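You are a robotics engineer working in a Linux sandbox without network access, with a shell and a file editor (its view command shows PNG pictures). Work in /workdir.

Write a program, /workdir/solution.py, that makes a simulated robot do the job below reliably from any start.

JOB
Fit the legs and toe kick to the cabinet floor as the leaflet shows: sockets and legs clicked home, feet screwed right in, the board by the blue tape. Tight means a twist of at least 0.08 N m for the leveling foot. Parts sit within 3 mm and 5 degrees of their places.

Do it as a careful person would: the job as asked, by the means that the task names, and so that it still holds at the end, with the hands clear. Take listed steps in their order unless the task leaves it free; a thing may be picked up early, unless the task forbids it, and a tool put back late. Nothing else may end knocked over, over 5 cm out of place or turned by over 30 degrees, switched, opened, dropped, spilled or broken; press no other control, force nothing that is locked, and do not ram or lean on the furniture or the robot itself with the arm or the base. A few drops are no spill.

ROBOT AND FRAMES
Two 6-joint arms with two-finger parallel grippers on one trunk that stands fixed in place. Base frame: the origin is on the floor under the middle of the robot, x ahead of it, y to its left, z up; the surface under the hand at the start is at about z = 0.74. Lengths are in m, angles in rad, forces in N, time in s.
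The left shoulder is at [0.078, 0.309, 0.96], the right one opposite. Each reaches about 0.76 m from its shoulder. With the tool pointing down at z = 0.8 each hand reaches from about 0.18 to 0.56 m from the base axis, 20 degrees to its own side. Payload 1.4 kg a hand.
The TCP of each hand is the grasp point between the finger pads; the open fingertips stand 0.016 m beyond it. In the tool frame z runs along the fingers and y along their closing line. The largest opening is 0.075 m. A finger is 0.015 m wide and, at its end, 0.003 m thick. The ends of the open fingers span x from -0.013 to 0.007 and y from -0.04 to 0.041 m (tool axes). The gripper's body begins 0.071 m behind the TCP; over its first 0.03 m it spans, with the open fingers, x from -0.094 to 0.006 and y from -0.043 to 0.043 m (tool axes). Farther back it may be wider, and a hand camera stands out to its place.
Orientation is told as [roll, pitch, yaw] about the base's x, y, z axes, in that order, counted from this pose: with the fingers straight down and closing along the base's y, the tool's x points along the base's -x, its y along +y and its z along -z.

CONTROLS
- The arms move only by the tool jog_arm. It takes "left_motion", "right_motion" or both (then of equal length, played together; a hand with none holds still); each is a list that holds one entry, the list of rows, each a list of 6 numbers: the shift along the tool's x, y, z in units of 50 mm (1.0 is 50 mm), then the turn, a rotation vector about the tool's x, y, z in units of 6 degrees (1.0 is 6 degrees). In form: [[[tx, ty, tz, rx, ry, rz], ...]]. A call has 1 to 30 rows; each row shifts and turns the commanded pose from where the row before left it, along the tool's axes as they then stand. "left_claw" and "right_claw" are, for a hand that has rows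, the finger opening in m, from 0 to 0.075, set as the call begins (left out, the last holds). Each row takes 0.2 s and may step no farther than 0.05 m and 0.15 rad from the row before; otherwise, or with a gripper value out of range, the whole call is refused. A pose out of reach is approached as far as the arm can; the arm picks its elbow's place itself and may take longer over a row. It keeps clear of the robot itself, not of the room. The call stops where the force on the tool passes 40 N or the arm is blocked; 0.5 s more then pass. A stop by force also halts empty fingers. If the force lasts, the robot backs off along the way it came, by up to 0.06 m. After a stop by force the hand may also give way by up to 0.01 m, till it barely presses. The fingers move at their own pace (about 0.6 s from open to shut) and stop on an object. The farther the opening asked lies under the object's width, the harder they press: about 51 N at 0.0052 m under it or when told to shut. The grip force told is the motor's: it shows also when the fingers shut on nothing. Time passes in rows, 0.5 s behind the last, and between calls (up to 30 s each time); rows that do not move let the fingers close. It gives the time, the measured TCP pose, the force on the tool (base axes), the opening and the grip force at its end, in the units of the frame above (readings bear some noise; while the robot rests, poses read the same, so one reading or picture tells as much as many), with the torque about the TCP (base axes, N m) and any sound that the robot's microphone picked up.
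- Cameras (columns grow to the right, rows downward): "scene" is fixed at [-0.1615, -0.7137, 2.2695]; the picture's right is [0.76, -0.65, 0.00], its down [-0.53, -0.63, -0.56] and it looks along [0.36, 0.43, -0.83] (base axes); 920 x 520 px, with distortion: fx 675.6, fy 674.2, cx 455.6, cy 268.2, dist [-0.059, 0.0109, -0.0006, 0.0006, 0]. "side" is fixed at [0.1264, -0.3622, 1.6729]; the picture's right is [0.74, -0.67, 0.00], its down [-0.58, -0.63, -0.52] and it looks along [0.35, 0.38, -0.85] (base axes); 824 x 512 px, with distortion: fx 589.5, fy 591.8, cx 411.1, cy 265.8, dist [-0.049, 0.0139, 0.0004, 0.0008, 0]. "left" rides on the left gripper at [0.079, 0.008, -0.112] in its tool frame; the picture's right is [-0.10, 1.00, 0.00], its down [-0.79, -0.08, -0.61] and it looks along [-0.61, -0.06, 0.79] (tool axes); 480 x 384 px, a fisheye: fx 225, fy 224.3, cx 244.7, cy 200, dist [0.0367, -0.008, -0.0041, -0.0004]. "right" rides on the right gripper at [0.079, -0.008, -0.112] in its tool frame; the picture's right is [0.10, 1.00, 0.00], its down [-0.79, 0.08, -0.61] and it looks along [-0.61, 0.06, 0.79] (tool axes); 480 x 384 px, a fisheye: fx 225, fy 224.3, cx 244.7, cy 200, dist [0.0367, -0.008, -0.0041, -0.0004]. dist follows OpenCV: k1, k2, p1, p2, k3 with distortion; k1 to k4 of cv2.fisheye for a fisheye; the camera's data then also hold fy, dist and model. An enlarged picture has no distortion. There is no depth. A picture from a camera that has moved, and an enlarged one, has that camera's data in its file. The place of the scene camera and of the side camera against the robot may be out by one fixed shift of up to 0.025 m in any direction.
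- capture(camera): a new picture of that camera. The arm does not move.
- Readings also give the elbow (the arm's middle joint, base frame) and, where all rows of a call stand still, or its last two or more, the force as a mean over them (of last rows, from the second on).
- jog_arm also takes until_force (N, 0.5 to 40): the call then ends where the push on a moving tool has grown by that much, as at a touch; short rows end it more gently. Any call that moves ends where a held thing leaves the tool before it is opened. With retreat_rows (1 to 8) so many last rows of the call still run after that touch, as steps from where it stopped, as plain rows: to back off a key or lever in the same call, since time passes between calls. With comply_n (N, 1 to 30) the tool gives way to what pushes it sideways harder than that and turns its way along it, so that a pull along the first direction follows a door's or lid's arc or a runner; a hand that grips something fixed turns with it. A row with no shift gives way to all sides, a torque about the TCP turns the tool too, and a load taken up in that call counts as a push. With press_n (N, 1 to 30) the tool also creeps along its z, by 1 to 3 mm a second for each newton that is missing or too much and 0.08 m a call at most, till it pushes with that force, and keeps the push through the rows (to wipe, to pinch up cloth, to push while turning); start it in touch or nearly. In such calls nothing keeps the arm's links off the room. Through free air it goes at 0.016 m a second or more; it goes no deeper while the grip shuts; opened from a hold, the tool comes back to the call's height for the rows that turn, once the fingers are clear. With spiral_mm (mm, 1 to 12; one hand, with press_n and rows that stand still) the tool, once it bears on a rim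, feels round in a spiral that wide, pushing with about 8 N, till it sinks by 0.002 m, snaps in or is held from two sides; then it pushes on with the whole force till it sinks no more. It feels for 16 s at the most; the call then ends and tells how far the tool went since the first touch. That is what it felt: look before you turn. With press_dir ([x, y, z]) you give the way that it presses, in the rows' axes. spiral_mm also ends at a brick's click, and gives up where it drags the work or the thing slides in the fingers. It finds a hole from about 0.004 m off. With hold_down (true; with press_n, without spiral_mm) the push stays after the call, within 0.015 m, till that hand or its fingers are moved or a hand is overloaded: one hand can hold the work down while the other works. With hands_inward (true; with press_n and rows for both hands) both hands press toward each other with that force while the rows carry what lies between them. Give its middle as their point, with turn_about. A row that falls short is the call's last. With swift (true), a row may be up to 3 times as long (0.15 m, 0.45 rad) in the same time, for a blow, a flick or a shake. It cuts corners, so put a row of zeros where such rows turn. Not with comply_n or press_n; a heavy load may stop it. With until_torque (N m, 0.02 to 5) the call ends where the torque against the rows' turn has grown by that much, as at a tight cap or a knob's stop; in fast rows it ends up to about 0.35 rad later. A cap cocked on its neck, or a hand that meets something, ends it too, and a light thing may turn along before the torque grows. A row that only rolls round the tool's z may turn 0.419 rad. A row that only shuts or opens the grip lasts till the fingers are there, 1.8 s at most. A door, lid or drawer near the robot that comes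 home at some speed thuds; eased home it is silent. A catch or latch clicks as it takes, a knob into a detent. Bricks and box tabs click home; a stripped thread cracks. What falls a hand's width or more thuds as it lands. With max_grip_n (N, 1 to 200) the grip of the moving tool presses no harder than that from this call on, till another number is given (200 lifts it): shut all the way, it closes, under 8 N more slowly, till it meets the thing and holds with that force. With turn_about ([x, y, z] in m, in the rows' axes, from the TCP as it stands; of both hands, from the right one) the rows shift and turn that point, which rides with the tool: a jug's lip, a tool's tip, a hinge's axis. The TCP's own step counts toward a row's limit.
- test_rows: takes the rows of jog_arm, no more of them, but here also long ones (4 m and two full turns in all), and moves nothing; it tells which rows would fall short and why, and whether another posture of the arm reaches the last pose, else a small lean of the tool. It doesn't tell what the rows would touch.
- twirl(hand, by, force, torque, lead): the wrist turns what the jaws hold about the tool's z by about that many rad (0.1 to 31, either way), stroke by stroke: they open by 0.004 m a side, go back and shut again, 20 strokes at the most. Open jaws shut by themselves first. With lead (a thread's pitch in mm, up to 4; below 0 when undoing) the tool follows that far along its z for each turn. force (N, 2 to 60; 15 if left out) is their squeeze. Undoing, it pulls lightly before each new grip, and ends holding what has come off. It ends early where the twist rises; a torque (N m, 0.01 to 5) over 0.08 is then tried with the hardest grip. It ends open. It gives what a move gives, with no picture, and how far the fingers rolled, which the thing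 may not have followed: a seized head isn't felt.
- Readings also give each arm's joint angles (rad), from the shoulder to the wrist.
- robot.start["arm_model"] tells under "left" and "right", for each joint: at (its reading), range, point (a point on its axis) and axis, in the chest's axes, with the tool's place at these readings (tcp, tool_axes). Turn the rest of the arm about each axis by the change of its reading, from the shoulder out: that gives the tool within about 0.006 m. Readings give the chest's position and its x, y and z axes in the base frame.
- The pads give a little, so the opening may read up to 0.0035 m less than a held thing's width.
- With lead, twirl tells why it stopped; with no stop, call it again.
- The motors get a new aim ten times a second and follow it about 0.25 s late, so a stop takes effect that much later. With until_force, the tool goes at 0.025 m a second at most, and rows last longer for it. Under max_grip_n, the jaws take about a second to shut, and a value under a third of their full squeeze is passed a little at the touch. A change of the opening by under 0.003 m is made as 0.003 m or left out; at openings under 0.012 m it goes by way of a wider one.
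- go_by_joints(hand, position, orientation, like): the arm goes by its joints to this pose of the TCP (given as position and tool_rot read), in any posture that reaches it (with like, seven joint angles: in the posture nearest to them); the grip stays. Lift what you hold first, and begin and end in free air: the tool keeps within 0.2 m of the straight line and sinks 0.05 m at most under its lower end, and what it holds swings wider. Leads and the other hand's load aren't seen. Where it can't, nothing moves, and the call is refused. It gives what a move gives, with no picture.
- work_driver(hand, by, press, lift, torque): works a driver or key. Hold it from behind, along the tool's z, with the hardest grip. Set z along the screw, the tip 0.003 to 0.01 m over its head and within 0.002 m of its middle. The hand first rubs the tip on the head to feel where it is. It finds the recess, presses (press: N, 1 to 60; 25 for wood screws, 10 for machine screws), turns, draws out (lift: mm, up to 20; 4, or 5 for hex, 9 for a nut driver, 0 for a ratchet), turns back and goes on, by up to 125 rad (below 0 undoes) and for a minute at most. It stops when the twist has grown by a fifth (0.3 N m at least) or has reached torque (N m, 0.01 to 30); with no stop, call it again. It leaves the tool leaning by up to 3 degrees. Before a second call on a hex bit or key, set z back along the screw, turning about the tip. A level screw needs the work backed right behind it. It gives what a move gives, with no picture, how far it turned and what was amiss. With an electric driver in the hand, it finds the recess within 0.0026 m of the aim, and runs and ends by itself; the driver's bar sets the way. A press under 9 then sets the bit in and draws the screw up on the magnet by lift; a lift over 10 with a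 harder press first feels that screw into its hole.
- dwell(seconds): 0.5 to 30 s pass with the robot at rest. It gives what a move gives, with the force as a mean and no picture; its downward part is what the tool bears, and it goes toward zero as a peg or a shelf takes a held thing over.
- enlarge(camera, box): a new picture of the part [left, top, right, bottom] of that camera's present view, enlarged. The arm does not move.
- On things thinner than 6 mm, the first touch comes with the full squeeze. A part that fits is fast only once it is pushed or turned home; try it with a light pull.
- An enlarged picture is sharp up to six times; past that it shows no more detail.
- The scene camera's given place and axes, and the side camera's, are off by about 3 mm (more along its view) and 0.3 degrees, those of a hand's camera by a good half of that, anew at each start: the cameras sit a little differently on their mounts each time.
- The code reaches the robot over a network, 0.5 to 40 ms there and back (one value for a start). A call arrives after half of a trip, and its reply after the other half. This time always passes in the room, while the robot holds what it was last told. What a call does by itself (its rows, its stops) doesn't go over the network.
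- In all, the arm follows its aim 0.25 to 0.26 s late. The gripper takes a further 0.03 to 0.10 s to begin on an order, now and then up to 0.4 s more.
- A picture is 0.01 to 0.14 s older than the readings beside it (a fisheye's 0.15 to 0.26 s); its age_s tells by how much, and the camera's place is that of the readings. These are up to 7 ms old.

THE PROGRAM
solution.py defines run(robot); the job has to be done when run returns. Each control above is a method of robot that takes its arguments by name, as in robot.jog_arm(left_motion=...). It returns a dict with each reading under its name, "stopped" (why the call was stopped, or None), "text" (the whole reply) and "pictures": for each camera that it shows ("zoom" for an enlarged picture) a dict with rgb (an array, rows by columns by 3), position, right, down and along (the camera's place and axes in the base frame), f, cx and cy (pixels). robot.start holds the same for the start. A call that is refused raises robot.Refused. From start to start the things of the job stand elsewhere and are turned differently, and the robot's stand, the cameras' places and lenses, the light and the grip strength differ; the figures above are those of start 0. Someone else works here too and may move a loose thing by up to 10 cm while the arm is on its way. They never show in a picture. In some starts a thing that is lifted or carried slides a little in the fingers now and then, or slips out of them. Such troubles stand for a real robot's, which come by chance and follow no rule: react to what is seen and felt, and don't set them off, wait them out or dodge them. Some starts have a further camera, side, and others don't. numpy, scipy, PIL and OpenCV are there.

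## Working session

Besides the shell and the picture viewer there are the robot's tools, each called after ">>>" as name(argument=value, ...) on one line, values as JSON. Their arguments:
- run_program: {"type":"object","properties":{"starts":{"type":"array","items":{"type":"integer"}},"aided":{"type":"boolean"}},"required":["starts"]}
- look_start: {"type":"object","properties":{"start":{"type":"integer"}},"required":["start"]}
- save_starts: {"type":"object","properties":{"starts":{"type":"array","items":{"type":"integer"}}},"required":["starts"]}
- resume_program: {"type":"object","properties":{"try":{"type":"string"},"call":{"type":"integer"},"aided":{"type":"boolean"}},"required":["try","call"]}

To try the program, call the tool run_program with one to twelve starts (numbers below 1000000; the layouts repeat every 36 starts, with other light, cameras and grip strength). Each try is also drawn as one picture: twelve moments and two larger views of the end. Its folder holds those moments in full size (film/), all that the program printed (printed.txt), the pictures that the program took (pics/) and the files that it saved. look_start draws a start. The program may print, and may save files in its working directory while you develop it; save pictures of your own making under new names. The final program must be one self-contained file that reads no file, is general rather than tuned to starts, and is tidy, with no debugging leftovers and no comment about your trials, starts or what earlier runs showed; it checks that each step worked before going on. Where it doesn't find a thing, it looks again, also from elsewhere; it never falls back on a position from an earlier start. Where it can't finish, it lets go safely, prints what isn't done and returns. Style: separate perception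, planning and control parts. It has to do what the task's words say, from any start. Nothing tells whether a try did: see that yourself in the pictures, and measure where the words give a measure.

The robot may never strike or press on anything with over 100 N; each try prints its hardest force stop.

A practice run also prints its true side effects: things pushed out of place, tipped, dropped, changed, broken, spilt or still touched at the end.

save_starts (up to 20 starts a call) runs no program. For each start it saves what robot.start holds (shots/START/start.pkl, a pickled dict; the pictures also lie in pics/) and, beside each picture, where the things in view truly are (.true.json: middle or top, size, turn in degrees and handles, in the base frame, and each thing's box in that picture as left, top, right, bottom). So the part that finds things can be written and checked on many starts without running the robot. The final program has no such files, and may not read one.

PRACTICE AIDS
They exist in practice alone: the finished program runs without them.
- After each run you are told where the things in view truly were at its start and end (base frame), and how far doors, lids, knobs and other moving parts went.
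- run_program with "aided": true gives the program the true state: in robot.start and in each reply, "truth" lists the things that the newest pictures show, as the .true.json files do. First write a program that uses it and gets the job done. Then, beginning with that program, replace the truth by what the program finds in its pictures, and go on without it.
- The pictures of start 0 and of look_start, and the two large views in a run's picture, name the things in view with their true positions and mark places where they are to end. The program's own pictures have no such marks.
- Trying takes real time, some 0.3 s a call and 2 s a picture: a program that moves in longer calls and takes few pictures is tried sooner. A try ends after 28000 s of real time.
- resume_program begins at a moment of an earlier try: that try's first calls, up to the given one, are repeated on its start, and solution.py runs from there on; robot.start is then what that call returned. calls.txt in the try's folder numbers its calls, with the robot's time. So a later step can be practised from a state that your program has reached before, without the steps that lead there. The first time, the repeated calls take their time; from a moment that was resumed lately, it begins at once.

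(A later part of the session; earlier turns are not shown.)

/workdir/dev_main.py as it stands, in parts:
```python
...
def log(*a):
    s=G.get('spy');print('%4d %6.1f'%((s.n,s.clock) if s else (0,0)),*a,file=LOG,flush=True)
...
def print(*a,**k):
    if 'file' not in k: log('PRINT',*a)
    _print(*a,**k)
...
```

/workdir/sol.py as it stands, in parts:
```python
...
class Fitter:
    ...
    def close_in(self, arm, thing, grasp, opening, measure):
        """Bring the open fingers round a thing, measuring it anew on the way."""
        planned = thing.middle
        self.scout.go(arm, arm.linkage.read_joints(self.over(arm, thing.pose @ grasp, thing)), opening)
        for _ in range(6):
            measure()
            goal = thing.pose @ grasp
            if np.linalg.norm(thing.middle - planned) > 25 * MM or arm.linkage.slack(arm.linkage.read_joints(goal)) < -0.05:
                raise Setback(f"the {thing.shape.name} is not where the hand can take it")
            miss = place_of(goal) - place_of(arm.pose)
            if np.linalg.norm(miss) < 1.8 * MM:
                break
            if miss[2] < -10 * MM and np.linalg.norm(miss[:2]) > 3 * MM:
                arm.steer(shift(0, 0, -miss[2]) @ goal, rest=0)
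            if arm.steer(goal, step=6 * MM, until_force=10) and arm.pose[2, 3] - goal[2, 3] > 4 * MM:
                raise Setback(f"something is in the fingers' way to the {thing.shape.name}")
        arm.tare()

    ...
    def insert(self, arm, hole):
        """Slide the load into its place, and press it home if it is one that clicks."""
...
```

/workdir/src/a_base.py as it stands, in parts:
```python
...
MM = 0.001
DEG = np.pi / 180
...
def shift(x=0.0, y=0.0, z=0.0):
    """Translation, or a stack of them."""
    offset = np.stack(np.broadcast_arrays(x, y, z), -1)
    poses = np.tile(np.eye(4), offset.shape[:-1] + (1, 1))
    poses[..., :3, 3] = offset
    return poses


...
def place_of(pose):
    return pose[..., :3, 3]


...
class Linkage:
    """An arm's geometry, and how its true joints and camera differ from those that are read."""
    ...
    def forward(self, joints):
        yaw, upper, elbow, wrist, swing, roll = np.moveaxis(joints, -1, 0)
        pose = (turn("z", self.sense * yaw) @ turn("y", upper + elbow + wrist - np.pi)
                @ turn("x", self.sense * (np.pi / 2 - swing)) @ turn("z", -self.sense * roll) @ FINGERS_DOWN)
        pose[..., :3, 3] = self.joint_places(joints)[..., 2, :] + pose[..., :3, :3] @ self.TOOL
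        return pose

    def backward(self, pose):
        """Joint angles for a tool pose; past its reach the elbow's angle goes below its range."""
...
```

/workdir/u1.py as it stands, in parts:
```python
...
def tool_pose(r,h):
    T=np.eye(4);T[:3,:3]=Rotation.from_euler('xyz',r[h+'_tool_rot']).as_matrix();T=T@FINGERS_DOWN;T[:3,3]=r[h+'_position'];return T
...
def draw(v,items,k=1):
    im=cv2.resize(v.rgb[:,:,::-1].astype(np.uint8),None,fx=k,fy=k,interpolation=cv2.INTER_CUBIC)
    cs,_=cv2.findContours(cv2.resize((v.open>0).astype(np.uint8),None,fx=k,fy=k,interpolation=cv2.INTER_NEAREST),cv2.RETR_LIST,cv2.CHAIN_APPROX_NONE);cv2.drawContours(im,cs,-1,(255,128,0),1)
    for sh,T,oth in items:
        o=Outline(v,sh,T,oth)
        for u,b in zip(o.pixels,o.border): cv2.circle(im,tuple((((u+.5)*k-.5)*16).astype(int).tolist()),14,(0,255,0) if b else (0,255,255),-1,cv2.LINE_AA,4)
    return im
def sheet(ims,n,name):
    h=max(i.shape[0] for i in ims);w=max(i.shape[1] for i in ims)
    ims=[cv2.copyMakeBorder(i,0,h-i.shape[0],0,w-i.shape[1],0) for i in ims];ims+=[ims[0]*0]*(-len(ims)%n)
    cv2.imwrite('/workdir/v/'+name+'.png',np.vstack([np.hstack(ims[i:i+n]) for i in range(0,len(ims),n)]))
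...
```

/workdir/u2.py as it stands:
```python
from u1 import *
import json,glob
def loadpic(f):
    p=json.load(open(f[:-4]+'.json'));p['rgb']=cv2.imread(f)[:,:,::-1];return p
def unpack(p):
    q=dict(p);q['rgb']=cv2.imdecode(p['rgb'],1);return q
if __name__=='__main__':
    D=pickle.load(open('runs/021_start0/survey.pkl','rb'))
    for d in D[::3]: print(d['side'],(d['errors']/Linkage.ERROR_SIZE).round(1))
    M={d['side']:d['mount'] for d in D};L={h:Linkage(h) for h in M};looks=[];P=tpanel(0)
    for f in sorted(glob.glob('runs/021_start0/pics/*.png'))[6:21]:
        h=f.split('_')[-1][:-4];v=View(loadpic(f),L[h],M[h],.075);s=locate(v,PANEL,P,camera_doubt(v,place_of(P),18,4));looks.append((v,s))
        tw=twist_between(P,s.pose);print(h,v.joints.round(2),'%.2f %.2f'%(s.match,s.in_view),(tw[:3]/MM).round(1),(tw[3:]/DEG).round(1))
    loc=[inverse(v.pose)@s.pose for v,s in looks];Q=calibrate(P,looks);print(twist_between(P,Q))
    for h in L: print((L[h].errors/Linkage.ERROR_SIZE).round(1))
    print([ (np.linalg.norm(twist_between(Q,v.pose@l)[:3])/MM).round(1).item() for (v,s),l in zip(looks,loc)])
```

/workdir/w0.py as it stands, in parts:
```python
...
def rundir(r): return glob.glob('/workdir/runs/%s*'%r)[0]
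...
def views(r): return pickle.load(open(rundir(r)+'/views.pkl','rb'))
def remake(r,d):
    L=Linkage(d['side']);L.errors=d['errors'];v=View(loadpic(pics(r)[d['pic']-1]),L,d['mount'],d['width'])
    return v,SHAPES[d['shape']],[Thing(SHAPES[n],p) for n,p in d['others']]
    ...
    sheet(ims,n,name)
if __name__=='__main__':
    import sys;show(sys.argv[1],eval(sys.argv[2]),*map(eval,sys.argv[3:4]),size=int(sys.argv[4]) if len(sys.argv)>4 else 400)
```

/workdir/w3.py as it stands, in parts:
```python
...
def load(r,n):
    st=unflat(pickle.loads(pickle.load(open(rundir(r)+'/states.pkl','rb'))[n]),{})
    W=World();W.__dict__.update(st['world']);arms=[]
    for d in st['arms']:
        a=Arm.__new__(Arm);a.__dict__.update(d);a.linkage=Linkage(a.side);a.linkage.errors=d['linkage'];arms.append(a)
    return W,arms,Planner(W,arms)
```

>>> run_program(starts=[25,3,0,5])

```text
start 25: the program ran to its end; ended at 453 s after 385 calls; force stops 0; side effects: none; picture: runs/025_start25/film.png
truly, at the start (base frame, m): cabinet floor middle [0.343, 0.208, 0.749], turned -89.0 degrees; toe kick clip middle [0.293, -0.177, 0.755], turned -7.0 degrees; toe kick clip middle [0.423, -0.229, 0.755], turned 13.0 degrees; toe kick board middle [0.518, 0.22, 0.784], turned -90.0 degrees; leg socket middle [0.223, 0.488, 0.763], turned -90.0 degrees; cabinet leg middle [0.223, 0.569, 0.756], turned 154.0 degrees; leveling foot middle [0.206, -0.201, 0.759], turned 23.0 degrees; leg socket middle [0.308, 0.488, 0.763], turned -90.0 degrees; cabinet leg middle [0.308, 0.593, 0.78], turned -60.0 degrees; leveling foot middle [0.539, -0.126, 0.759], turned 10.0 degrees; leg socket middle [0.393, 0.488, 0.763], turned -90.0 degrees; cabinet leg middle [0.369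, 0.613, 0.756], turned -84.0 degrees; leveling foot middle [0.392, -0.048, 0.759], turned -90.0 degrees; leg socket middle [0.478, 0.488, 0.763], turned -90.0 degrees; cabinet leg middle [0.549, 0.563, 0.756], turned -28.0 degrees; leveling foot middle [0.477, -0.048, 0.759], turned -90.0 degrees
truly, at the end (base frame, m): cabinet floor middle [0.339, 0.211, 0.749], turned -90.0 degrees; toe kick clip middle [0.429, 0.364, 0.779], turned -94.0 degrees; toe kick clip middle [0.404, 0.091, 0.787], turned -133.0 degrees; toe kick board middle [0.518, 0.22, 0.784], turned -90.0 degrees; leg socket middle [0.262, 0.366, 0.767], turned -99.0 degrees; cabinet leg middle [0.223, 0.569, 0.756], turned 154.0 degrees; leveling foot middle [0.206, -0.201, 0.759], turned 23.0 degrees; leg socket middle [0.418, 0.365, 0.767], turned -109.0 degrees; cabinet leg middle [0.405, 0.091, 0.811], turned -146.0 degrees; leveling foot middle [0.539, -0.126, 0.759], turned 10.0 degrees; leg socket middle [0.26, 0.056, 0.767], turned -154.0 degrees; cabinet leg middle [0.369, 0.613, 0.756], turned -84.0 degrees; leveling foot middle [0.392, -0.048, 0.759], turned -90.0 degrees; leg socket middle [0.391, 0.103, 0.779], turned 177.0 degrees; cabinet leg middle [0.549, 0.563, 0.756], turned -28.0 degrees; leveling foot middle [0.477, -0.048, 0.759], turned -90.0 degrees
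Setback: the leg in the hand can't be made out.
Setback: the left arm did not get through (None).
t 453 n 385 fitted 6

start 3: the program ran to its end; ended at 408 s after 348 calls; force stops 0; side effects: none; picture: runs/025_start3/film.png
truly, at the start (base frame, m): cabinet floor middle [0.383, 0.055, 0.749], turned -87.0 degrees; toe kick clip middle [0.271, -0.418, 0.755], turned -102.0 degrees; toe kick clip middle [0.543, -0.375, 0.755], turned 107.0 degrees; toe kick board middle [0.568, 0.07, 0.784], turned -90.0 degrees; leg socket middle [0.273, 0.338, 0.763], turned -90.0 degrees; cabinet leg middle [0.261, 0.465, 0.756], turned 109.0 degrees; leveling foot middle [0.406, -0.282, 0.759], turned 16.0 degrees; leg socket middle [0.358, 0.338, 0.763], turned -90.0 degrees; cabinet leg middle [0.334, 0.46, 0.756], turned 107.0 degrees; leveling foot middle [0.232, -0.288, 0.759], turned 132.0 degrees; leg socket middle [0.443, 0.338, 0.763], turned -90.0 degrees; cabinet leg middle [0.446, 0.453, 0.756], turned 4.0 degrees; leveling foot middle [0.424, -0.418, 0.759], turned 27.0 degrees; leg socket middle [0.528, 0.338, 0.763], turned -90.0 degrees; cabinet leg middle [0.652, 0.464, 0.756], turned 12.0 degrees; leveling foot middle [0.588, -0.248, 0.759], turned -113.0 degrees
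truly, at the end (base frame, m): cabinet floor middle [0.382, 0.055, 0.749], turned -87.0 degrees; toe kick clip middle [0.481, -0.095, 0.778], turned -88.0 degrees; toe kick clip middle [0.558, -0.287, 0.774], turned 142.0 degrees; toe kick board middle [0.568, 0.07, 0.784], turned -90.0 degrees; leg socket middle [0.313, -0.104, 0.767], turned 168.0 degrees; cabinet leg middle [0.261, 0.465, 0.756], turned 109.0 degrees; leveling foot middle [0.406, -0.282, 0.759], turned 16.0 degrees; leg socket middle [0.296, 0.205, 0.767], turned -139.0 degrees; cabinet leg middle [0.334, 0.46, 0.756], turned 107.0 degrees; leveling foot middle [0.232, -0.288, 0.759], turned 132.0 degrees; leg socket middle [0.452, 0.214, 0.767], turned -102.0 degrees; cabinet leg middle [0.446, 0.453, 0.756], turned 4.0 degrees; leveling foot middle [0.424, -0.418, 0.759], turned 27.0 degrees; leg socket middle [0.469, -0.096, 0.767], turned -149.0 degrees; cabinet leg middle [0.652, 0.464, 0.756], turned 12.0 degrees; leveling foot middle [0.588, -0.247, 0.759], turned -114.0 degrees
Setback: the socket has shifted in the hand.
Setback: a socket is not where it was.
Setback: a clip is not where it was.
Setback: the clip slipped out of the hand.
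Setback: the right arm did not get through (stopped in row 8 (right hand): the held thing left the tool; the commanded pose is now the measured one).
t 408 n 348 fitted 5

start 0: the program ran to its end; ended at 494 s after 409 calls; force stops 0; side effects: lg leg2 is still touched; picture: runs/025_start0/film.png
truly, at the start (base frame, m): cabinet floor middle [0.462, 0.115, 0.749], turned -92.0 degrees; toe kick clip middle [0.339, -0.234, 0.755], turned -5.0 degrees; toe kick clip middle [0.486, -0.354, 0.755], turned -69.0 degrees; toe kick board middle [0.667, 0.138, 0.784], turned -90.0 degrees; leg socket middle [0.335, 0.395, 0.762], turned -5.0 degrees; cabinet leg middle [0.333, 0.48, 0.756], turned -140.0 degrees; leveling foot middle [0.372, -0.148, 0.759], turned -90.0 degrees; leg socket middle [0.423, 0.428, 0.762], turned -38.0 degrees; cabinet leg middle [0.468, 0.498, 0.756], turned -87.0 degrees; leveling foot middle [0.449, -0.243, 0.759], turned -54.0 degrees; leg socket middle [0.543, 0.388, 0.763], turned -90.0 degrees; cabinet leg middle [0.533, 0.456, 0.78], turned -89.0 degrees; leveling foot middle [0.754, -0.201, 0.759], turned 2.0 degrees; leg socket middle [0.628, 0.388, 0.763], turned -90.0 degrees; cabinet leg middle [0.673, 0.517, 0.756], turned 126.0 degrees; leveling foot middle [0.597, -0.247, 0.759], turned -173.0 degrees
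truly, at the end (base frame, m): cabinet floor middle [0.415, 0.153, 0.749], turned -97.0 degrees; toe kick clip middle [0.523, 0.295, 0.778], turned -100.0 degrees; toe kick clip middle [0.484, -0.004, 0.782], turned -65.0 degrees; toe kick board middle [0.667, 0.138, 0.784], turned -90.0 degrees; leg socket middle [0.474, -0.01, 0.771], turned -68.0 degrees; cabinet leg middle [0.333, 0.48, 0.756], turned -140.0 degrees; leveling foot middle [0.372, -0.148, 0.759], turned -90.0 degrees; leg socket middle [0.512, 0.297, 0.767], turned -77.0 degrees; cabinet leg middle [0.468, 0.498, 0.756], turned -87.0 degrees; leveling foot middle [0.449, -0.243, 0.759], turned -54.0 degrees; leg socket middle [0.319, 0.009, 0.767], turned -111.0 degrees; cabinet leg middle [0.377, 0.119, 0.827], turned -135.0 degrees; leveling foot middle [0.754, -0.201, 0.759], turned 2.0 degrees; leg socket middle [0.357, 0.316, 0.767], turned -96.0 degrees; cabinet leg middle [0.673, 0.517, 0.756], turned 126.0 degrees; leveling foot middle [0.597, -0.247, 0.759], turned -173.0 degrees
Setback: the socket sits awry in the hand.
Setback: the leg sits awry in the hand.
Setback: the cabinet floor is not where it was.
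t 494 n 409 fitted 6

start 5: the program ran to its end; ended at 560 s after 491 calls; force stops 0; side effects: lg leg3 is still touched; picture: runs/025_start5/film.png
truly, at the start (base frame, m): cabinet floor middle [0.465, 0.119, 0.749], turned -90.0 degrees; toe kick clip middle [0.606, -0.342, 0.755], turned -116.0 degrees; toe kick clip middle [0.698, -0.238, 0.755], turned 0.0 degrees; toe kick board middle [0.668, 0.12, 0.784], turned -90.0 degrees; leg socket middle [0.373, 0.388, 0.763], turned -90.0 degrees; cabinet leg middle [0.344, 0.498, 0.756], turned -155.0 degrees; leveling foot middle [0.368, -0.237, 0.759], turned -132.0 degrees; leg socket middle [0.458, 0.388, 0.763], turned -90.0 degrees; cabinet leg middle [0.426, 0.469, 0.756], turned 37.0 degrees; leveling foot middle [0.457, -0.148, 0.759], turned -90.0 degrees; leg socket middle [0.543, 0.388, 0.763], turned -90.0 degrees; cabinet leg middle [0.514, 0.489, 0.756], turned 7.0 degrees; leveling foot middle [0.495, -0.22, 0.759], turned -11.0 degrees; leg socket middle [0.628, 0.388, 0.763], turned -90.0 degrees; cabinet leg middle [0.617, 0.482, 0.756], turned 159.0 degrees; leveling foot middle [0.746, -0.122, 0.759], turned -82.0 degrees
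truly, at the end (base frame, m): cabinet floor middle [0.465, 0.119, 0.749], turned -90.0 degrees; toe kick clip middle [0.553, -0.037, 0.778], turned -90.0 degrees; toe kick clip middle [0.555, 0.272, 0.778], turned -92.0 degrees; toe kick board middle [0.668, 0.12, 0.784], turned -90.0 degrees; leg socket middle [0.544, 0.273, 0.767], turned -102.0 degrees; cabinet leg middle [0.542, -0.037, 0.803], turned -151.0 degrees; leveling foot middle [0.368, -0.237, 0.759], turned -132.0 degrees; leg socket middle [0.542, -0.037, 0.767], turned -140.0 degrees; cabinet leg middle [0.426, 0.469, 0.756], turned 37.0 degrees; leveling foot middle [0.457, -0.149, 0.759], turned -92.0 degrees; leg socket middle [0.386, -0.036, 0.767], turned -100.0 degrees; cabinet leg middle [0.514, 0.489, 0.756], turned 7.0 degrees; leveling foot middle [0.495, -0.22, 0.759], turned -11.0 degrees; leg socket middle [0.388, 0.274, 0.768], turned -109.0 degrees; cabinet leg middle [0.543, 0.275, 0.805], turned -102.0 degrees; leveling foot middle [0.746, -0.122, 0.759], turned -82.0 degrees
Setback: the leg in the hand can't be made out.
Setback: the leg in the hand can't be made out.
t 560 n 491 fitted 7
```

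```bash
cd /workdir; cat > lg.sh <<'EOF'
#!/bin/bash
# lg.sh run from to [see]
f=$(ls -d /workdir/runs/$1*|head -1)/log.txt
if [ -z "$4" ]; then awk -v a=$2 -v b=$3 '$1>=a && $1<=b' $f | grep -v -e " see " -e "CHECKP" -e back_off; else awk -v a=$2 -v b=$3 '$1>=a && $1<=b' $f; fi | sed -E 's/^ *([0-9]+) +[0-9.]+ +/\1 /; s/the force on the tool changed.*\| None/force/; s/^([0-9]+) ! .*(force)/\1 !\2/; s/ +/ /g; s/F\[ /F[/' | cut -c1-140
EOF
chmod +x lg.sh; ./lg.sh 025_start25 60 400 | grep -v -e "@.*True" -e "@.*False" | head -130
```

```text
80 find_missing
85 take left socket@[458.4 497.0 763.0]/1 c0.2 lean1 al0 final
89 close_in > [0.5 1.3 0.7][0.2 0.1 0.1]
90 grip > w 40.0
92 insert left right tape-side
95 gauge > [0.9 3.6 28.7][0.6 -0.1 0.0] F[-3.13 1.93 -0.46]
98 gauge > [0.5 2.6 21.0][0.9 0.2 -0.0] F[0.21 0.41 0.83]
101 gauge > [-2.0 0.3 14.1][0.4 0.2 -0.0] F[1.66 -1.24 -0.11]
104 gauge > [0.2 -1.2 22.5][0.4 0.1 -0.0] F[-0.7 0.29 -1.28]
107 gauge > [-0.4 0.0 18.8][0.3 0.1 -0.0] F[0.52 -0.59 -0.14]
108 !force 
110 gauge > [-0.6 0.6 8.1][0.6 0.5 -0.0] F[-3.4 2.7 0.9]
110 height > 8.1
114 ! | snap [[1.2, -0.6, 17.2]]
114 press > F[0.64 -0.39 17.32] z 782.3
116 gauge > [-0.4 0.4 0.1][0.6 0.6 -0.0] F[1.16 -0.98 17.18]
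116 height > 0.1
116 let_go left 0.0620
120 take left socket@[287.7 495.0 763.6]/1 c0.2 lean1 al0 final
131 close_in > [-0.4 -0.2 0.2][0.1 0.3 -0.1]
132 grip > w 41.1
134 insert left left tape-side
137 gauge > [-4.2 -2.0 34.2][-0.1 -0.1 -0.0] F[-0.23 0.01 0.61]
140 gauge > [-0.8 -1.3 21.3][-0.2 0.2 0.0] F[-1.91 -0.51 0.38]
143 gauge > [-0.1 -1.2 17.0][-0.2 0.3 0.0] F[-2.01 -0.51 0.32]
146 gauge > [0.3 0.1 15.4][-0.2 0.3 0.0] F[-0.48 -0.2 0.45]
147 !force 
149 gauge > [0.3 0.1 6.7][-0.2 0.4 0.0] F[2.4 0.3 1.3]
149 height > 6.7
154 ! | snap [[3.3, 0.6, 16.3]]
154 press > F[3.14 0.7 16.43] z 782.5
156 gauge > [0.3 0.2 0.1][-0.3 0.1 0.0] F[2.66 0.5 16.88]
156 height > 0.1
156 let_go left 0.0620
160 take left socket@[373.2 495.9 762.8]/1 c0.2 lean1 al0 final
165 close_in > [0.1 -0.1 1.2][0.1 -0.4 -0.3]
166 grip > w 40.0
168 insert left right plain
171 gauge > [-0.3 6.1 28.3][0.7 -0.3 0.0] F[-1.6 2.14 -0.36]
174 gauge > [1.5 1.6 20.2][0.3 -0.4 0.0] F[-0.5 0.95 1.08]
177 gauge > [1.1 -0.5 16.4][0.3 -0.5 0.0] F[0.12 0.58 1.14]
180 gauge > [-0.3 0.7 20.7][0.4 -0.4 0.0] F[0.56 -0.17 -1.17]
183 gauge > [-0.0 0.3 18.7][0.3 -0.4 0.0] F[-0.49 0.81 0.53]
184 !force 
186 gauge > [0.1 0.1 4.5][0.3 -0.3 0.0] F[0.8 -0.5 -0.2]
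186 height > 4.5
190 ! | snap [[1.9, -1.2, 14.6]]
190 press > F[1.94 -1.91 13.89] z 785.9
192 gauge > [0.1 0.1 0.3][0.6 -0.5 -0.0] F[1.45 -1.1 14.42]
192 height > 0.3
192 let_go left 0.0620
196 take left socket@[202.6 494.1 763.1]/1 c0.2 lean1 al0 final
200 close_in > [0.4 -0.2 -1.4][0.0 0.1 0.0]
201 grip > w 41.1
203 insert left left plain
206 gauge > [-7.7 -4.0 29.8][-0.8 0.4 0.0] F[1.19 0.75 -0.42]
209 gauge > [-0.8 -2.5 20.9][-0.3 -0.2 -0.0] F[-1.63 -0.37 -0.1 ]
212 gauge > [1.1 -0.1 15.8][0.2 -0.0 -0.0] F[-1.64 -0.44 0.39]
215 gauge > [0.2 -0.3 21.7][0.1 -0.1 -0.0] F[0.54 0. -1.51]
218 gauge > [0.8 0.5 18.7][0.1 -0.2 -0.0] F[-1.22 -0.89 0.69]
219 !force 
221 gauge > [0.1 0.4 5.8][0.3 -0.8 -0.0] F[1.5 0.3 -3.4]
221 height > 5.8
228 ! | snap [[3.0, 0.2, 12.7]]
228 press > F[3.35 2.22 13.92] z 782.3
230 gauge > [0.1 0.4 -0.2][0.5 -1.3 -0.0] F[2.13 1.33 14.61]
230 height > -0.2
230 let_go left 0.0620
234 take right clip@[413.0 -238.2 755.1]/1 c2.1 lean10 al10 final
244 close_in > [-0.3 0.1 -0.8][0.3 0.1 -0.1]
245 grip > w 48.8
247 insert right right tape-side
250 gauge > [-2.3 -1.0 47.5][1.0 -0.9 0.1] F[1.08 1.29 -0.15]
253 gauge > [4.1 3.1 34.6][0.0 -0.6 -0.4] F[-3.79 -3.93 -0.33]
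256 gauge > [-1.4 -2.0 26.1][-0.2 1.5 -0.3] F[3.92 3.84 -0.02]
259 gauge > [-0.6 0.3 35.0][-0.0 0.0 0.2] F[1.12 0.8 -1.01]
262 gauge > [0.1 1.1 33.2][-0.0 0.2 0.1] F[-3.24 -2.95 0.1 ]
265 gauge > [-1.0 -0.1 26.3][0.1 0.2 0.1] F[1.46 1.63 0.33]
268 gauge > [0.1 0.6 1.7][-0.1 -1.5 0.2] F[-0.38 -0.56 1.5 ]
268 height > 1.7
269 press > F[0.33 0.14 9.09] z 787.3
271 gauge > [0.2 0.6 1.3][0.2 -1.5 0.1] F[1.79 1.77 9.42]
271 height > 1.4
271 let_go right 0.0710
275 take right clip@[279.1 -189.2 753.3]/1 c7.6 lean1 al0 stage[306.0 111.4 758.0]
283 close_in > [1.6 0.1 0.3][0.3 -0.3 0.1]
284 grip > w 50.0
286 set_down right
291 !force 
291 let_go right 0.0710
296 take left clip@[307.0 114.3 772.7]/0 c1.2 lean0 al0 final
302 close_in > [-0.5 -0.1 -0.1][-0.3 0.3 -0.4]
303 grip > w 50.0
305 insert left left tape-side
308 gauge > [-1.4 3.8 43.7][0.0 0.2 0.4] F[0.09 -0.03 1.16]
311 gauge > [-1.3 1.9 33.2][0.1 0.2 0.1] F[-0.45 0.13 0.74]
314 gauge > [-0.3 0.3 27.0][-0.1 0.7 -0.2] F[-2.72 -0.44 0.24]
317 gauge > [0.2 -0.5 0.7][-0.3 -0.8 0.1] F[-2.25 -0.78 2.6 ]
317 height > 0.8
318 press > F[6.05 0.87 9.37] z 784.2
320 gauge > [-1.7 0.1 2.3][0.2 3.6 -0.7] F[3.33 0.43 9.61]
320 height > 2.3
320 let_go left 0.0710
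330 take left leg@[286.9 600.3 783.1]/1 c0.0 lean1 al0 final
335 close_in > [-0.0 1.1 -0.7][0.0 -0.0 0.1]
336 grip > w 31.1
338 insert left right tape-side
343 gauge > [1.9 5.5 36.3][0.7 3.2 -0.0] F[4.27 -2.37 -0.28]
346 gauge > [0.3 1.3 30.8][-0.1 0.6 -0.0] F[2.2 -0.92 -0.77]
349 gauge > [-0.0 -0.9 29.0][-0.2 0.3 -0.0] F[2.26 -0.84 0.04]
352 gauge > [-2.7 0.1 25.1][0.1 -3.3 0.1] F[3.16 -1.69 -0.47]
355 gauge > [3.3 -0.8 37.1][-0.5 2.6 -0.0] F[-4.11 2.16 -0.81]
358 gauge > [-3.6 2.0 28.4][0.3 2.0 -0.0] F[3.8 -2.17 -0.27]
361 gauge > [1.0 0.7 30.7][0.0 -1.1 0.0] F[0.57 -0.01 -0.06]
364 gauge > [-0.7 0.5 27.8][-0.0 -0.6 0.0] F[-2.39 1.69 -0.2 ]
367 gauge > [1.4 0.2 -3.5][-0.7 -3.0 0.0] F[3.01 -1.4 2.38]
367 height > -3.6
371 ! | snap [[2.6, 2.0, 20.2]]
371 press > F[5.22 0.02 20.22] z 833.0
373 PRINT Setback: the leg in the hand can't be made out.
374 put_aside left
374 set_down left
375 ! | pop [[-0.4, 0.6, 1.0]]
379 !force 
379 let_go left 0.0520
384 find_missing
384 take left leg@[375.7 100.0 809.8]/2 c1.9 lean2 al0 final
385 PRINT Setback: the left arm did not get through (None).
```

```bash
cd /workdir; ./lg.sh 025_start25 336 373 1 | grep "see.* leg" | cut -c1-90| head -24; echo; ./lg.sh 025_start3 60 400 | grep -v -e "@.*True" -e "@.*False" -e gauge -e grip -e let_go -e height | head -70
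```

```text
338 see #174 leg m0.93 d0.93 v0.60 [0.5 -0.7 1.2][0.7 -0.6 -0.0]
340 see #175 leg m0.87 d0.81 v0.58 [-2.1 2.1 -3.1][-1.7 -3.0 0.2]
340 see #175 leg m0.89 d0.89 v0.54 [-0.3 0.8 -1.3][0.7 0.8 -0.0]
343 see #177 leg m0.61 d0.54 v0.39 [0.4 -0.3 0.1][-0.0 0.2 0.0]
343 see #177 leg m0.79 d0.69 v0.42 [2.1 0.5 -2.4][-0.3 0.6 0.0]
343 see #177 leg m0.79 d0.67 v0.42 [2.2 0.5 -2.9][-0.5 1.1 0.1]
346 see #179 leg m0.85 d0.69 v0.34 [0.0 0.0 -0.0][-0.0 0.0 -0.0]
346 see #179 leg m0.81 d0.69 v0.35 [0.1 -0.0 0.1][-0.4 -0.3 -0.1]
346 see #179 leg m0.81 d0.65 v0.34 [0.1 -0.0 0.2][-0.6 -0.5 -0.1]
349 see #181 leg m0.80 d0.61 v0.32 [-0.0 0.0 -0.1][-0.0 -0.1 -0.0]
349 see #181 leg m0.80 d0.61 v0.33 [-0.0 -0.1 -0.9][-0.7 1.1 0.0]
349 see #181 leg m0.85 d0.67 v0.33 [0.2 -0.0 -0.5][-0.8 -0.2 -0.1]
352 see #183 leg m0.77 d0.64 v0.27 [0.1 0.4 0.1][-0.1 0.2 -0.0]
352 see #183 leg m0.81 d0.77 v0.25 [0.1 0.3 -0.6][-0.7 1.6 0.1]
352 see #183 leg m0.83 d0.75 v0.28 [0.8 0.4 1.9][-0.9 -3.9 -2.0]
355 see #185 leg m0.84 d0.70 v0.39 [-0.1 -0.3 -0.1][-0.0 -0.0 0.0]
355 see #185 leg m0.87 d0.69 v0.39 [-0.1 -0.3 -0.8][-0.6 1.1 0.1]
355 see #185 leg m0.87 d0.71 v0.37 [-0.2 -0.3 -1.2][-0.6 1.8 0.0]
358 see #187 leg m0.77 d0.64 v0.27 [-0.0 0.1 -0.1][0.0 -0.1 0.0]
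358 see #187 leg m0.77 d0.64 v0.28 [0.3 0.2 -0.2][0.0 -0.5 0.0]
358 see #187 leg m0.79 d0.72 v0.29 [0.4 0.2 1.2][-0.0 -3.0 -0.7]
361 see #189 leg m0.82 d0.70 v0.36 [-0.0 -0.1 -0.1][-0.0 0.0 -0.0]
361 see #189 leg m0.89 d0.71 v0.35 [-0.1 -0.2 -0.5][-0.6 0.5 0.0]
361 see #189 leg m0.85 d0.74 v0.35 [-0.1 -0.2 -0.1][-0.7 -0.1 -0.1]

69 find_missing
69 take left socket@[520.1 341.1 759.8]/0 c1.5 lean28 al28 final
74 close_in > [-0.0 1.2 0.4][0.1 0.6 -0.0]
77 insert left right tape-side
117 feel_for_hole
118 ! 3 (left hand): it sank and bears again, or is held from two | None 
118 feel_for_hole > z 796.0
123 ! | snap [[-2.1, 3.2, 21.4]]
123 press > F[1.17 -0.66 22.85] z 786.5
129 take left socket@[434.3 341.2 760.6]/0 c0.2 lean0 al0 final
138 close_in > [0.6 -0.5 -0.9][0.1 -0.0 0.2]
141 insert left left tape-side
151 !force 
158 ! | snap [[2.8, -1.2, 20.6]]
158 press > F[3.38 -1.37 20.03] z 779.3
164 take left socket@[348.9 341.1 761.0]/0 c0.2 lean0 al0 final
168 close_in > [-0.8 0.5 -0.7][0.0 0.6 -0.2]
171 insert left right plain
186 PRINT Setback: the socket has shifted in the hand.
187 put_aside left
187 set_down left
192 !force 
197 find_missing
197 take left socket@[264.0 340.8 760.3]/2 c1.6 lean11 al10 final
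205 close_in > [-0.6 0.1 -0.5][-0.1 0.3 -0.2]
208 insert left right plain
218 !force 
224 ! | snap [[0.1, 1.1, 18.8]]
224 press > F[1.12 -0.35 19.09] z 787.4
230 take left socket@[369.9 218.3 786.0]/1 c0.2 lean1 al0 final
232 PRINT Setback: a socket is not where it was.
232 find_missing
235 take left socket@[373.2 219.2 777.0]/31 c2.6 lean21 al10 final
248 close_in > [-0.4 0.3 -0.8][0.0 -0.1 -0.1]
251 insert left left plain
267 !force 
275 ! | snap [[1.0, 0.5, 20.2]]
275 press > F[1.58 -0.33 20.9 ] z 782.8
281 take right clip@[251.5 -418.1 754.6]/1 c1.3 lean1 al0 final
284 PRINT Setback: a clip is not where it was.
284 find_missing
287 take right clip@[285.0 -458.9 754.9]/1 c3.6 lean1 al0 final
291 close_in > [0.3 -1.4 -0.2][0.1 0.2 -0.2]
294 insert right right tape-side
319 press > F[-0.21 0.41 5.92] z 788.0
325 take right clip@[545.8 -374.2 754.1]/0 c7.5 lean0 al0 stage[287.4 50.7 758.0]
332 close_in > [-0.7 0.6 -1.0][0.1 0.0 0.1]
334 ! 5 (right hand): the held thing left the tool; the commanded | None 
334 PRINT Setback: the clip slipped out of the hand.
334 find_missing
337 take right clip@[535.6 -371.9 745.9]/2 c13.5 lean2 al0 stage[355.1 4.3 758.0]
344 close_in > [0.9 -0.3 -1.4][0.0 0.1 0.0]
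347 set_down right
348 ! 8 (right hand): the held thing left the tool; the commanded | None 
348 PRINT Setback: the right arm did not get through (stopped in row 8 (right hand): the held thing left the tool; the commanded pose is now
```

```bash
cd /workdir; ./lg.sh 025_start0 60 420 | grep -v -e "@.*True" -e "@.*False" -e gauge -e grip -e let_go -e close_in -e '!force' | head -80; echo; ./lg.sh 025_start5 60 500 | grep -v -e "@.*True" -e "@.*False" -e gauge -e grip -e let_go -e close_in -e '!force'| tail -32
```

```text
80 find_missing
80 take left socket@[340.3 397.9 762.2]/1 c1.6 lean27 al28 final
88 insert left right tape-side
88 PRINT Setback: the socket sits awry in the hand.
89 put_aside left
89 set_down left
99 find_missing
99 take right socket@[447.8 62.6 781.2]/1 c3.2 lean20 al20 final
112 insert right right tape-side
124 height > 6.2
127 ! | snap [[-2.1, -1.5, 16.0]]
127 press > F[-1.1 -0.78 15.22] z 779.7
129 height > 0.3
133 take left socket@[428.1 431.7 762.2]/2 c0.5 lean10 al10 final
144 insert left left tape-side
156 height > 5.2
159 ! | snap [[0.9, 0.1, 17.1]]
159 press > F[0.56 -0.11 17.29] z 786.9
161 height > -0.2
165 take left socket@[548.6 391.6 761.5]/1 c0.5 lean10 al10 final
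172 insert left right plain
184 height > 4.8
188 ! | snap [[0.1, 1.0, 18.1]]
188 press > F[-0.15 1.01 17.8 ] z 788.6
190 height > -0.9
194 take left socket@[635.2 390.6 763.2]/1 c1.6 lean29 al28 final
205 insert left left plain
226 height > 3.9
230 ! | snap [[-2.7, 0.3, 15.8]]
230 press > F[-2.64 0.46 14.46] z 787.7
232 height > -0.7
236 take right clip@[484.4 -360.4 752.7]/0 c2.9 lean20 al20 final
249 insert right right tape-side
276 height > 3.4
277 press > F[0.62 0.76 9.1 ] z 786.9
279 height > 2.2
283 take right clip@[345.8 -249.0 750.4]/1 c8.5 lean1 al0 stage[381.5 67.8 758.0]
293 set_down right
303 take left clip@[378.0 74.3 774.3]/0 c1.3 lean10 al10 final
312 insert left left tape-side
342 height > 1.8
343 press > F[0.71 0.32 8.5 ] z 783.1
345 height > 0.9
358 take left leg@[538.5 459.4 780.8]/0 c2.0 lean36 al36 final
365 insert left right tape-side
394 height > 22.4
394 feel_for_hole
395 ! 3 (left hand): it sank and bears again, or is held from two | None 
395 feel_for_hole > z 848.5
397 height > 7.9
402 press > F[-7.86 4.51 32.28] z 830.9
404 height > 5.9
407 PRINT Setback: the leg sits awry in the hand.
407 put_aside left
407 set_down left
409 PRINT Setback: the cabinet floor is not where it was.

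231 press > F[0.03 0.32 18.42] z 787.5
233 height > 0.6
237 take right clip@[603.8 -326.8 752.7]/1 c3.0 lean20 al20 final
248 insert right right tape-side
263 height > 2.8
264 press > F[-5.49 -2.92 6.12] z 784.7
266 height > 3.0
281 height > 1.4
281 press > F[6.15 3.5 5.82] z 786.3
283 height > 1.5
287 take right clip@[703.1 -236.8 750.9]/0 c14.1 lean50 al50 stage[504.7 180.5 758.0]
298 set_down right
308 take left clip@[507.4 180.7 776.2]/1 c1.0 lean1 al0 final
317 insert left left tape-side
350 height > 1.5
350 press > F[8.71 -0.66 5.63] z 784.7
352 height > 1.5
359 take left leg@[330.6 509.7 755.8]/91 c6.4 lean41 al50 final
366 insert left right tape-side
399 height > 5.8
404 ! | snap [[-1.2, -1.0, 12.2]]
404 press > F[0.57 -5.18 11.85] z 819.8
406 height > -13.4
410 take left leg@[605.7 498.6 753.7]/90 c6.6 lean50 al40 final
420 insert left left tape-side
432 PRINT Setback: the leg in the hand can't be made out.
433 put_aside left
433 set_down left
443 find_missing
443 take left leg@[374.0 114.8 800.4]/2 c1.3 lean2 al0 final
450 insert left left tape-side
491 PRINT Setback: the leg in the hand can't be made out.
```

```bash
cd /workdir; ./lg.sh 025_start0 360 409 1 | grep -e "see.* leg" -e gauge -e '!' | cut -c1-90| awk '!s[$3]++ || /gauge/ || /!/' | head -34;  ./lg.sh 025_start5 360 434 1 | grep -e "see.* leg" | awk '!s[$3]++' | cut -c1-90 | tail -7
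```

```text
360 see #186 leg m0.96 d0.96 v0.89 [0.4 -1.6 1.2][-0.1 0.5 0.0]
362 see #187 leg m0.92 d0.90 v0.89 [-0.6 0.3 0.5][0.1 -0.4 -0.0]
365 see #188 leg m0.97 d0.97 v0.66 [1.1 0.6 -0.2][-0.2 0.8 -0.0]
367 see #189 leg m0.87 d0.78 v0.53 [1.0 -1.3 -3.1][-2.1 -4.1 0.4]
370 see #191 leg m0.72 d0.62 v0.49 [-0.1 0.2 0.0][-0.0 0.1 -0.0]
370 gauge > [-3.7 1.2 39.9][-2.5 -0.4 -0.0] F[-3.94 2.37 -1.07]
373 see #193 leg m0.80 d0.71 v0.47 [-0.2 -0.3 0.1][0.0 0.1 0.0]
373 gauge > [0.7 0.2 32.1][-0.1 -0.1 -0.0] F[-4.02 3.18 -0.76]
376 see #195 leg m0.79 d0.66 v0.40 [-0.2 -0.1 -0.3][0.0 0.0 0.0]
376 gauge > [-2.0 1.1 24.3][-0.7 -0.3 -0.0] F[2.99 -2.1 0.31]
379 see #197 leg m0.81 d0.75 v0.50 [0.3 0.4 0.1][-0.0 -0.0 -0.0]
379 gauge > [0.2 -0.5 35.1][-0.2 -0.2 -0.0] F[-0.05 0.19 0.03]
382 see #199 leg m0.89 d0.77 v0.43 [0.0 -0.1 0.2][-0.0 -0.0 -0.0]
382 gauge > [-2.5 1.3 27.0][0.1 0.2 0.0] F[4.97 -3.44 -0.12]
385 see #201 leg m0.90 d0.81 v0.56 [-0.2 0.1 -0.3][0.1 0.0 0.0]
385 gauge > [2.4 -2.4 40.7][-0.5 -0.6 -0.0] F[-4.15 3.28 -0.57]
388 see #203 leg m0.92 d0.76 v0.45 [-0.2 -0.4 0.1][-0.0 -0.0 -0.0]
388 gauge > [-2.2 2.4 28.6][-0.2 -1.4 -0.0] F[-0.51 0.37 0.06]
391 see #205 leg m0.89 d0.73 v0.44 [0.1 0.1 0.2][0.0 0.0 0.0]
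391 gauge > [-1.3 0.0 29.5][0.8 1.0 0.0] F[-2.02 1.81 0.35]
392 !force 
394 see #207 leg m0.85 d0.73 v0.40 [-0.2 0.1 -0.4][-0.0 -0.0 -0.0]
394 gauge > [-2.9 1.3 22.4][0.7 1.4 0.0] F[-2.7 1.9 0.5]
395 ! 3 (left hand): it sank and bears again, or is held from two | None 
397 see #209 leg m0.84 d0.67 v0.38 [0.1 0.3 -0.0][-0.0 -0.0 -0.0]
397 gauge > [6.5 -5.0 8.0][-0.1 -3.9 0.0] F[0.21 -0.22 8.25]
404 see #211 leg m0.81 d0.64 v0.38 [-0.3 -0.3 0.2][-0.0 -0.0 -0.0]
404 gauge > [8.1 -5.9 5.6][-0.7 -4.8 -0.1] F[-9.88 6.32 32.63]
415 see #222 leg m0.96 d0.96 v0.63 [-1.0 -0.9 -0.7][0.4 0.9 -1.8]
417 see #223 leg m0.96 d0.96 v0.63 [-0.2 0.3 0.1][-0.0 -0.0 0.3]
420 see #224 leg m1.00 d1.00 v0.61 [1.4 -1.7 0.0][-0.0 -0.0 0.4]
423 see #225 leg m1.00 d1.00 v0.61 [-0.3 -1.2 -1.0][-0.1 0.0 -0.0]
426 see #227 leg m1.00 d1.00 v0.26 [0.2 -0.1 -0.0][0.1 0.0 -0.0]
429 see #229 leg m1.00 d1.00 v0.26 [0.2 -0.0 -0.0][0.0 0.0 -0.0]
432 see #231 leg m0.00 d0.00 v0.00 [0.0 0.0 0.0][0.0 -0.0 0.0]
```

```bash
cd /workdir; cat >> w0.py <<'EOF'
EOF
python - <<'EOF'
import sys;sys.path.insert(0,'/workdir')
from w0 import *
def one(r,k,size=340,which=0):
    ds=[d for d in views(r) if d['pic']==k];seen={};
    for d in ds: seen.setdefault(d['shape'],d)
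    X=[(remake(r,d),d) for d in seen.values()];v=X[0][0][0];v.rgb=255*(v.rgb/255)**.55
    im=draw(v,[(x[1],d['pose'],x[2]) for x,d in X],size/v.size[1]);cv2.putText(im,r[-2:]+':'+str(k),(5,20),0,.7,(0,0,255),2);return im
sheet([one('025_start0',k) for k in (188,189,191,209)]+[one('025_start25',k) for k in (175,177)]+[one('025_start5',k) for k in (225,231)],4,'a')
EOF
```

```text
(no output)
```

View /workdir/v/a.png

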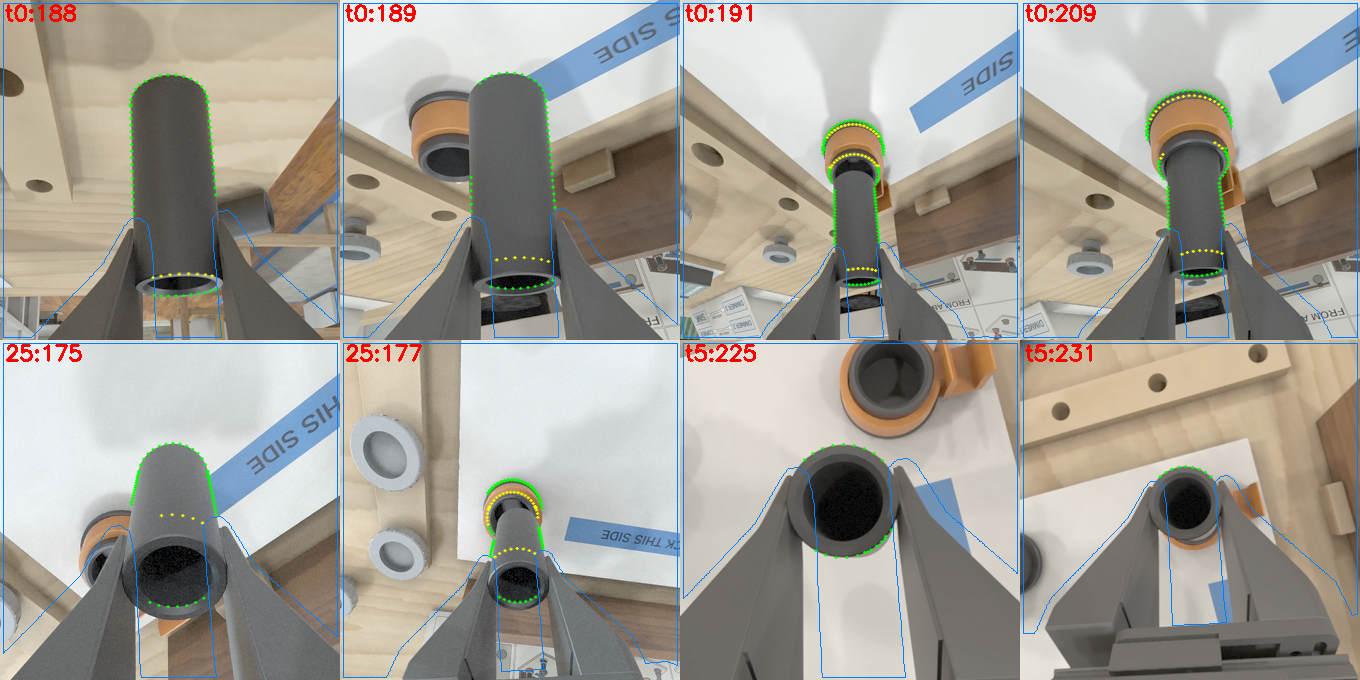

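```bash
cd /workdir; cat > w5.py <<'EOF'
from w0 import *
import sys
def calls(r):
    out=[]
    for n,side,aim,k,rep,fn in pickle.load(open(rundir(r)+'/calls.pkl','rb')):
        L=Linkage(side);a=aim.copy()
        for row in k[side+'_motion'][0]:
            S=shift(*np.array(row[:3])*.05);S[:3,:3]=Rotation.from_rotvec(np.array(row[3:])*6*DEG).as_matrix();a=a@S
        out.append(dict(n=n,side=side,a0=L.backward(aim),a1=L.backward(a),q=L.backward(tool_pose(rep,side)),rep=rep,k=k,fn=fn,L=L))
    last={}
    for c in out: c['q0']=last.get(c['side'],c['q']);last[c['side']]=c['q']
    return out
if __name__=='__main__':
  import matplotlib;matplotlib.use('Agg');import matplotlib.pyplot as plt
  fig,ax=plt.subplots(2,6,figsize=(15,5.5))
  for i,r in enumerate(('025_start0','025_start5')):
    C=[c for c in calls(r) if c['k'].get('until_force') in(8,10) and not c['rep']['stopped']]
    d=np.array([c['a1']-c['q0'] for c in C])*1e3;l=np.array([c['a1']-c['q'] for c in C])*1e3;reach=[c['q'][1] for c in C]
    for j in range(6): ax[i,j].scatter(d[:,j].clip(-50,50),l[:,j],c=reach,s=9);ax[i,j].grid();ax[i,j].set_ylim(-14,14)
  plt.tight_layout();plt.savefig('v/a.png',dpi=85)
EOF
python w5.py
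```

```text
Traceback (most recent call last):
  File "/workdir/w5.py", line 14, in <module>
    import matplotlib;matplotlib.use('Agg');import matplotlib.pyplot as plt
    ^^^^^^^^^^^^^^^^^
ModuleNotFoundError: No module named 'matplotlib'
```

View /workdir/v/a.png

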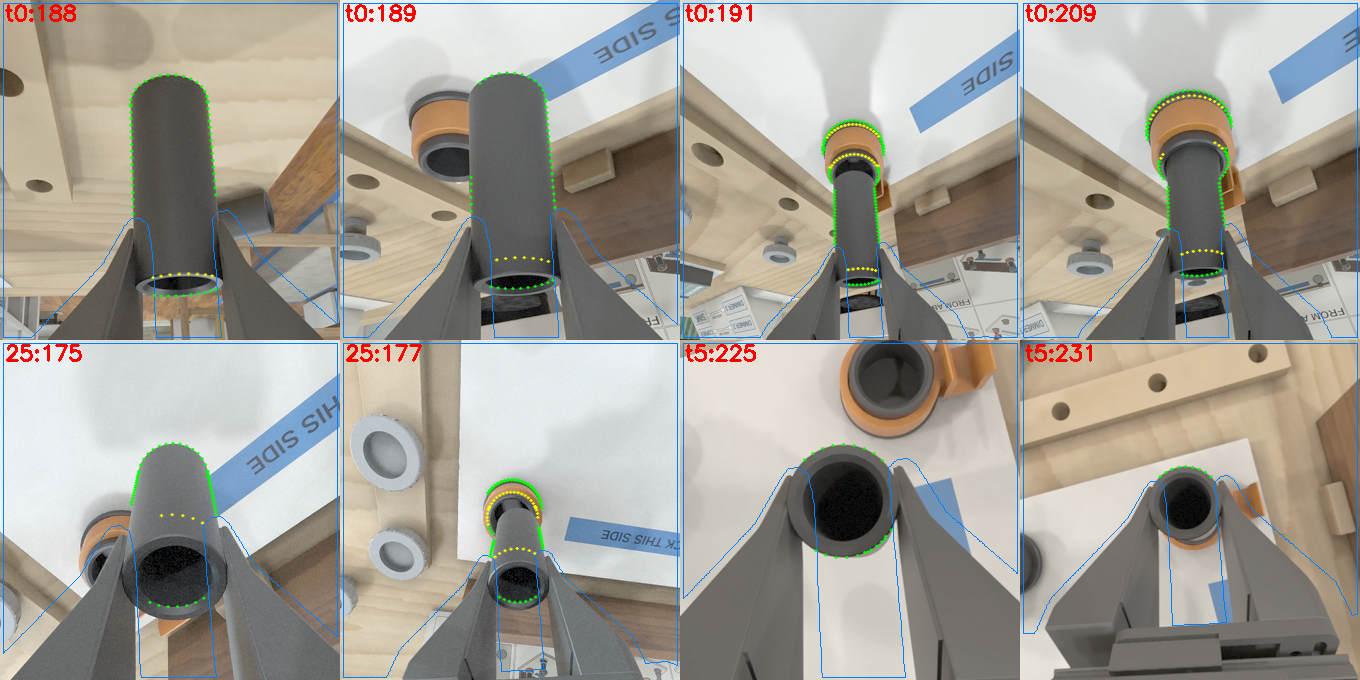

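```bash
cd /workdir; cat > w6.py <<'EOF'
from w5 import *
C=calls('025_start0')
f=lambda v:' '.join('%5.1f'%x for x in v*1e3)
for c in C:
    if 368<=c['n']<=392: print(c['n'],'dA',f(c['a1']-c['a0']),'| lag',f(c['a1']-c['q']),'|',((place_of(c['L'].forward(c['a1']))-place_of(c['L'].forward(c['q'])))/MM).round(1))
for r in ('025_start0','025_start5','025_start3','025_start25'):
  for side in('left','right'):
    X=[c for c in calls(r) if c['k'].get('until_force') in(8,10) and not c['rep']['stopped'] and c['side']==side]
    d=np.array([c['a1']-c['q0'] for c in X])*1e3;l=np.array([c['a1']-c['q'] for c in X])*1e3;o=[]
    for j in range(6):
        A=np.c_[np.tanh(d[:,j]/8),np.ones(len(d))];x=np.linalg.lstsq(A,l[:,j],rcond=None)[0];o.append('%.1f%+.1f(%.1f/%.1f)'%(*x,(A@x-l[:,j]).std(),l[:,j].std()))
    print(r[-2:],side[0],len(X),*o)
EOF
python w6.py
```

```text
368 dA  68.0 370.4 -700.8 410.6  27.1  55.2 | lag  -2.2  20.2 -39.4  22.7   9.8   6.4 | [3.3 0.9 0.1]
371 dA  12.0 106.0 -181.1 106.6  33.4  -5.4 | lag  -2.0  29.8 -59.3  36.7   7.3   1.2 | [ 2.5  1.1 -0.1]
374 dA   1.2 -12.3  39.5 -27.1   0.6   1.0 | lag  -1.3  19.7 -45.4  18.8   9.4   3.2 | [ 4.3 -0.4  2.4]
377 dA   2.6  83.8 -210.4 138.1   7.4  -1.0 | lag  -2.4  40.3 -88.7  45.6   8.3   2.2 | [3.9 0.5 2.5]
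380 dA  -0.3 -30.7  82.9 -52.2  -0.2  -0.3 | lag  -2.1  26.1 -66.0  29.2   8.8   2.2 | [ 5.  -0.3  4.5]
383 dA  -0.6  70.8 -173.1 102.3  -0.3  -0.5 | lag  -2.4  65.3 -131.9  71.9   9.3   1.5 | [3.1 1.3 0.1]
386 dA  -0.4 -28.2  86.7 -44.3   0.5  -0.7 | lag  -1.6  35.2 -84.7  41.9   7.3   2.0 | [ 4.  -0.3  4.3]
389 dA  -3.8 111.0 -218.4 129.2 -11.3   1.8 | lag  -3.5  55.7 -114.3  64.0   0.6   1.8 | [ 0.6  2.1 -0.1]
392 dA   0.0 -86.1 298.1 -212.0   0.0   0.0 | lag  -3.3  15.5  66.4 -79.6  -1.2   1.8 | [  3.7  -0.6 -24.5]
t0 l 33 5.5+0.6(2.3/3.5) 10.3+2.7(16.3/18.1) 30.6-18.7(30.2/41.0) 18.8+8.6(17.0/23.8) 9.4-0.0(2.0/6.8) 8.1+0.3(1.9/4.1)
t0 r 17 12.3-0.1(3.3/6.2) 6.7-7.3(8.2/10.1) 1.4+17.0(15.3/15.3) 5.0-7.5(9.4/10.1) 10.4+1.4(2.4/8.2) 9.3-0.9(2.1/5.5)
t5 l 57 2.3-0.7(2.0/2.4) 6.2-2.7(6.5/8.5) 5.3+3.6(15.9/16.6) 7.6-1.5(10.8/12.6) 5.7+2.2(3.1/5.1) 6.1+0.4(2.3/4.6)
t5 r 10 3.8-0.8(0.8/1.8) 7.2+5.3(9.5/11.5) 7.3-9.0(15.9/17.5) 4.6-0.0(9.5/10.4) 5.9+0.2(3.2/4.5) 7.2+0.8(1.4/4.2)
t3 l 37 2.0+0.4(1.7/1.8) 5.6-3.9(4.2/6.2) 3.2+1.3(6.7/7.2) 4.9-2.3(5.7/7.2) 6.9+0.3(1.6/3.4) 6.8+1.0(1.7/3.2)
t3 r 11 3.3-0.4(1.3/1.9) 7.0-2.6(6.8/9.0) 3.5+11.2(16.1/16.3) 3.4-11.0(6.0/6.4) 6.2-1.6(1.6/4.0) 6.9-1.2(1.0/5.1)
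25 l 33 3.7+0.0(2.3/3.1) 6.3-5.1(7.0/8.9) 6.7+1.6(10.9/12.2) 7.4+2.9(8.9/10.5) 7.2-0.7(3.5/6.0) 5.7+0.4(2.6/4.5)
25 r 11 0.3-0.5(1.3/1.3) 2.6-0.0(2.8/3.5) 1.4+7.6(7.7/7.8) 4.0-5.8(5.5/6.1) 8.7+1.8(1.7/1.9) 2.2+1.2(1.3/1.5)
```

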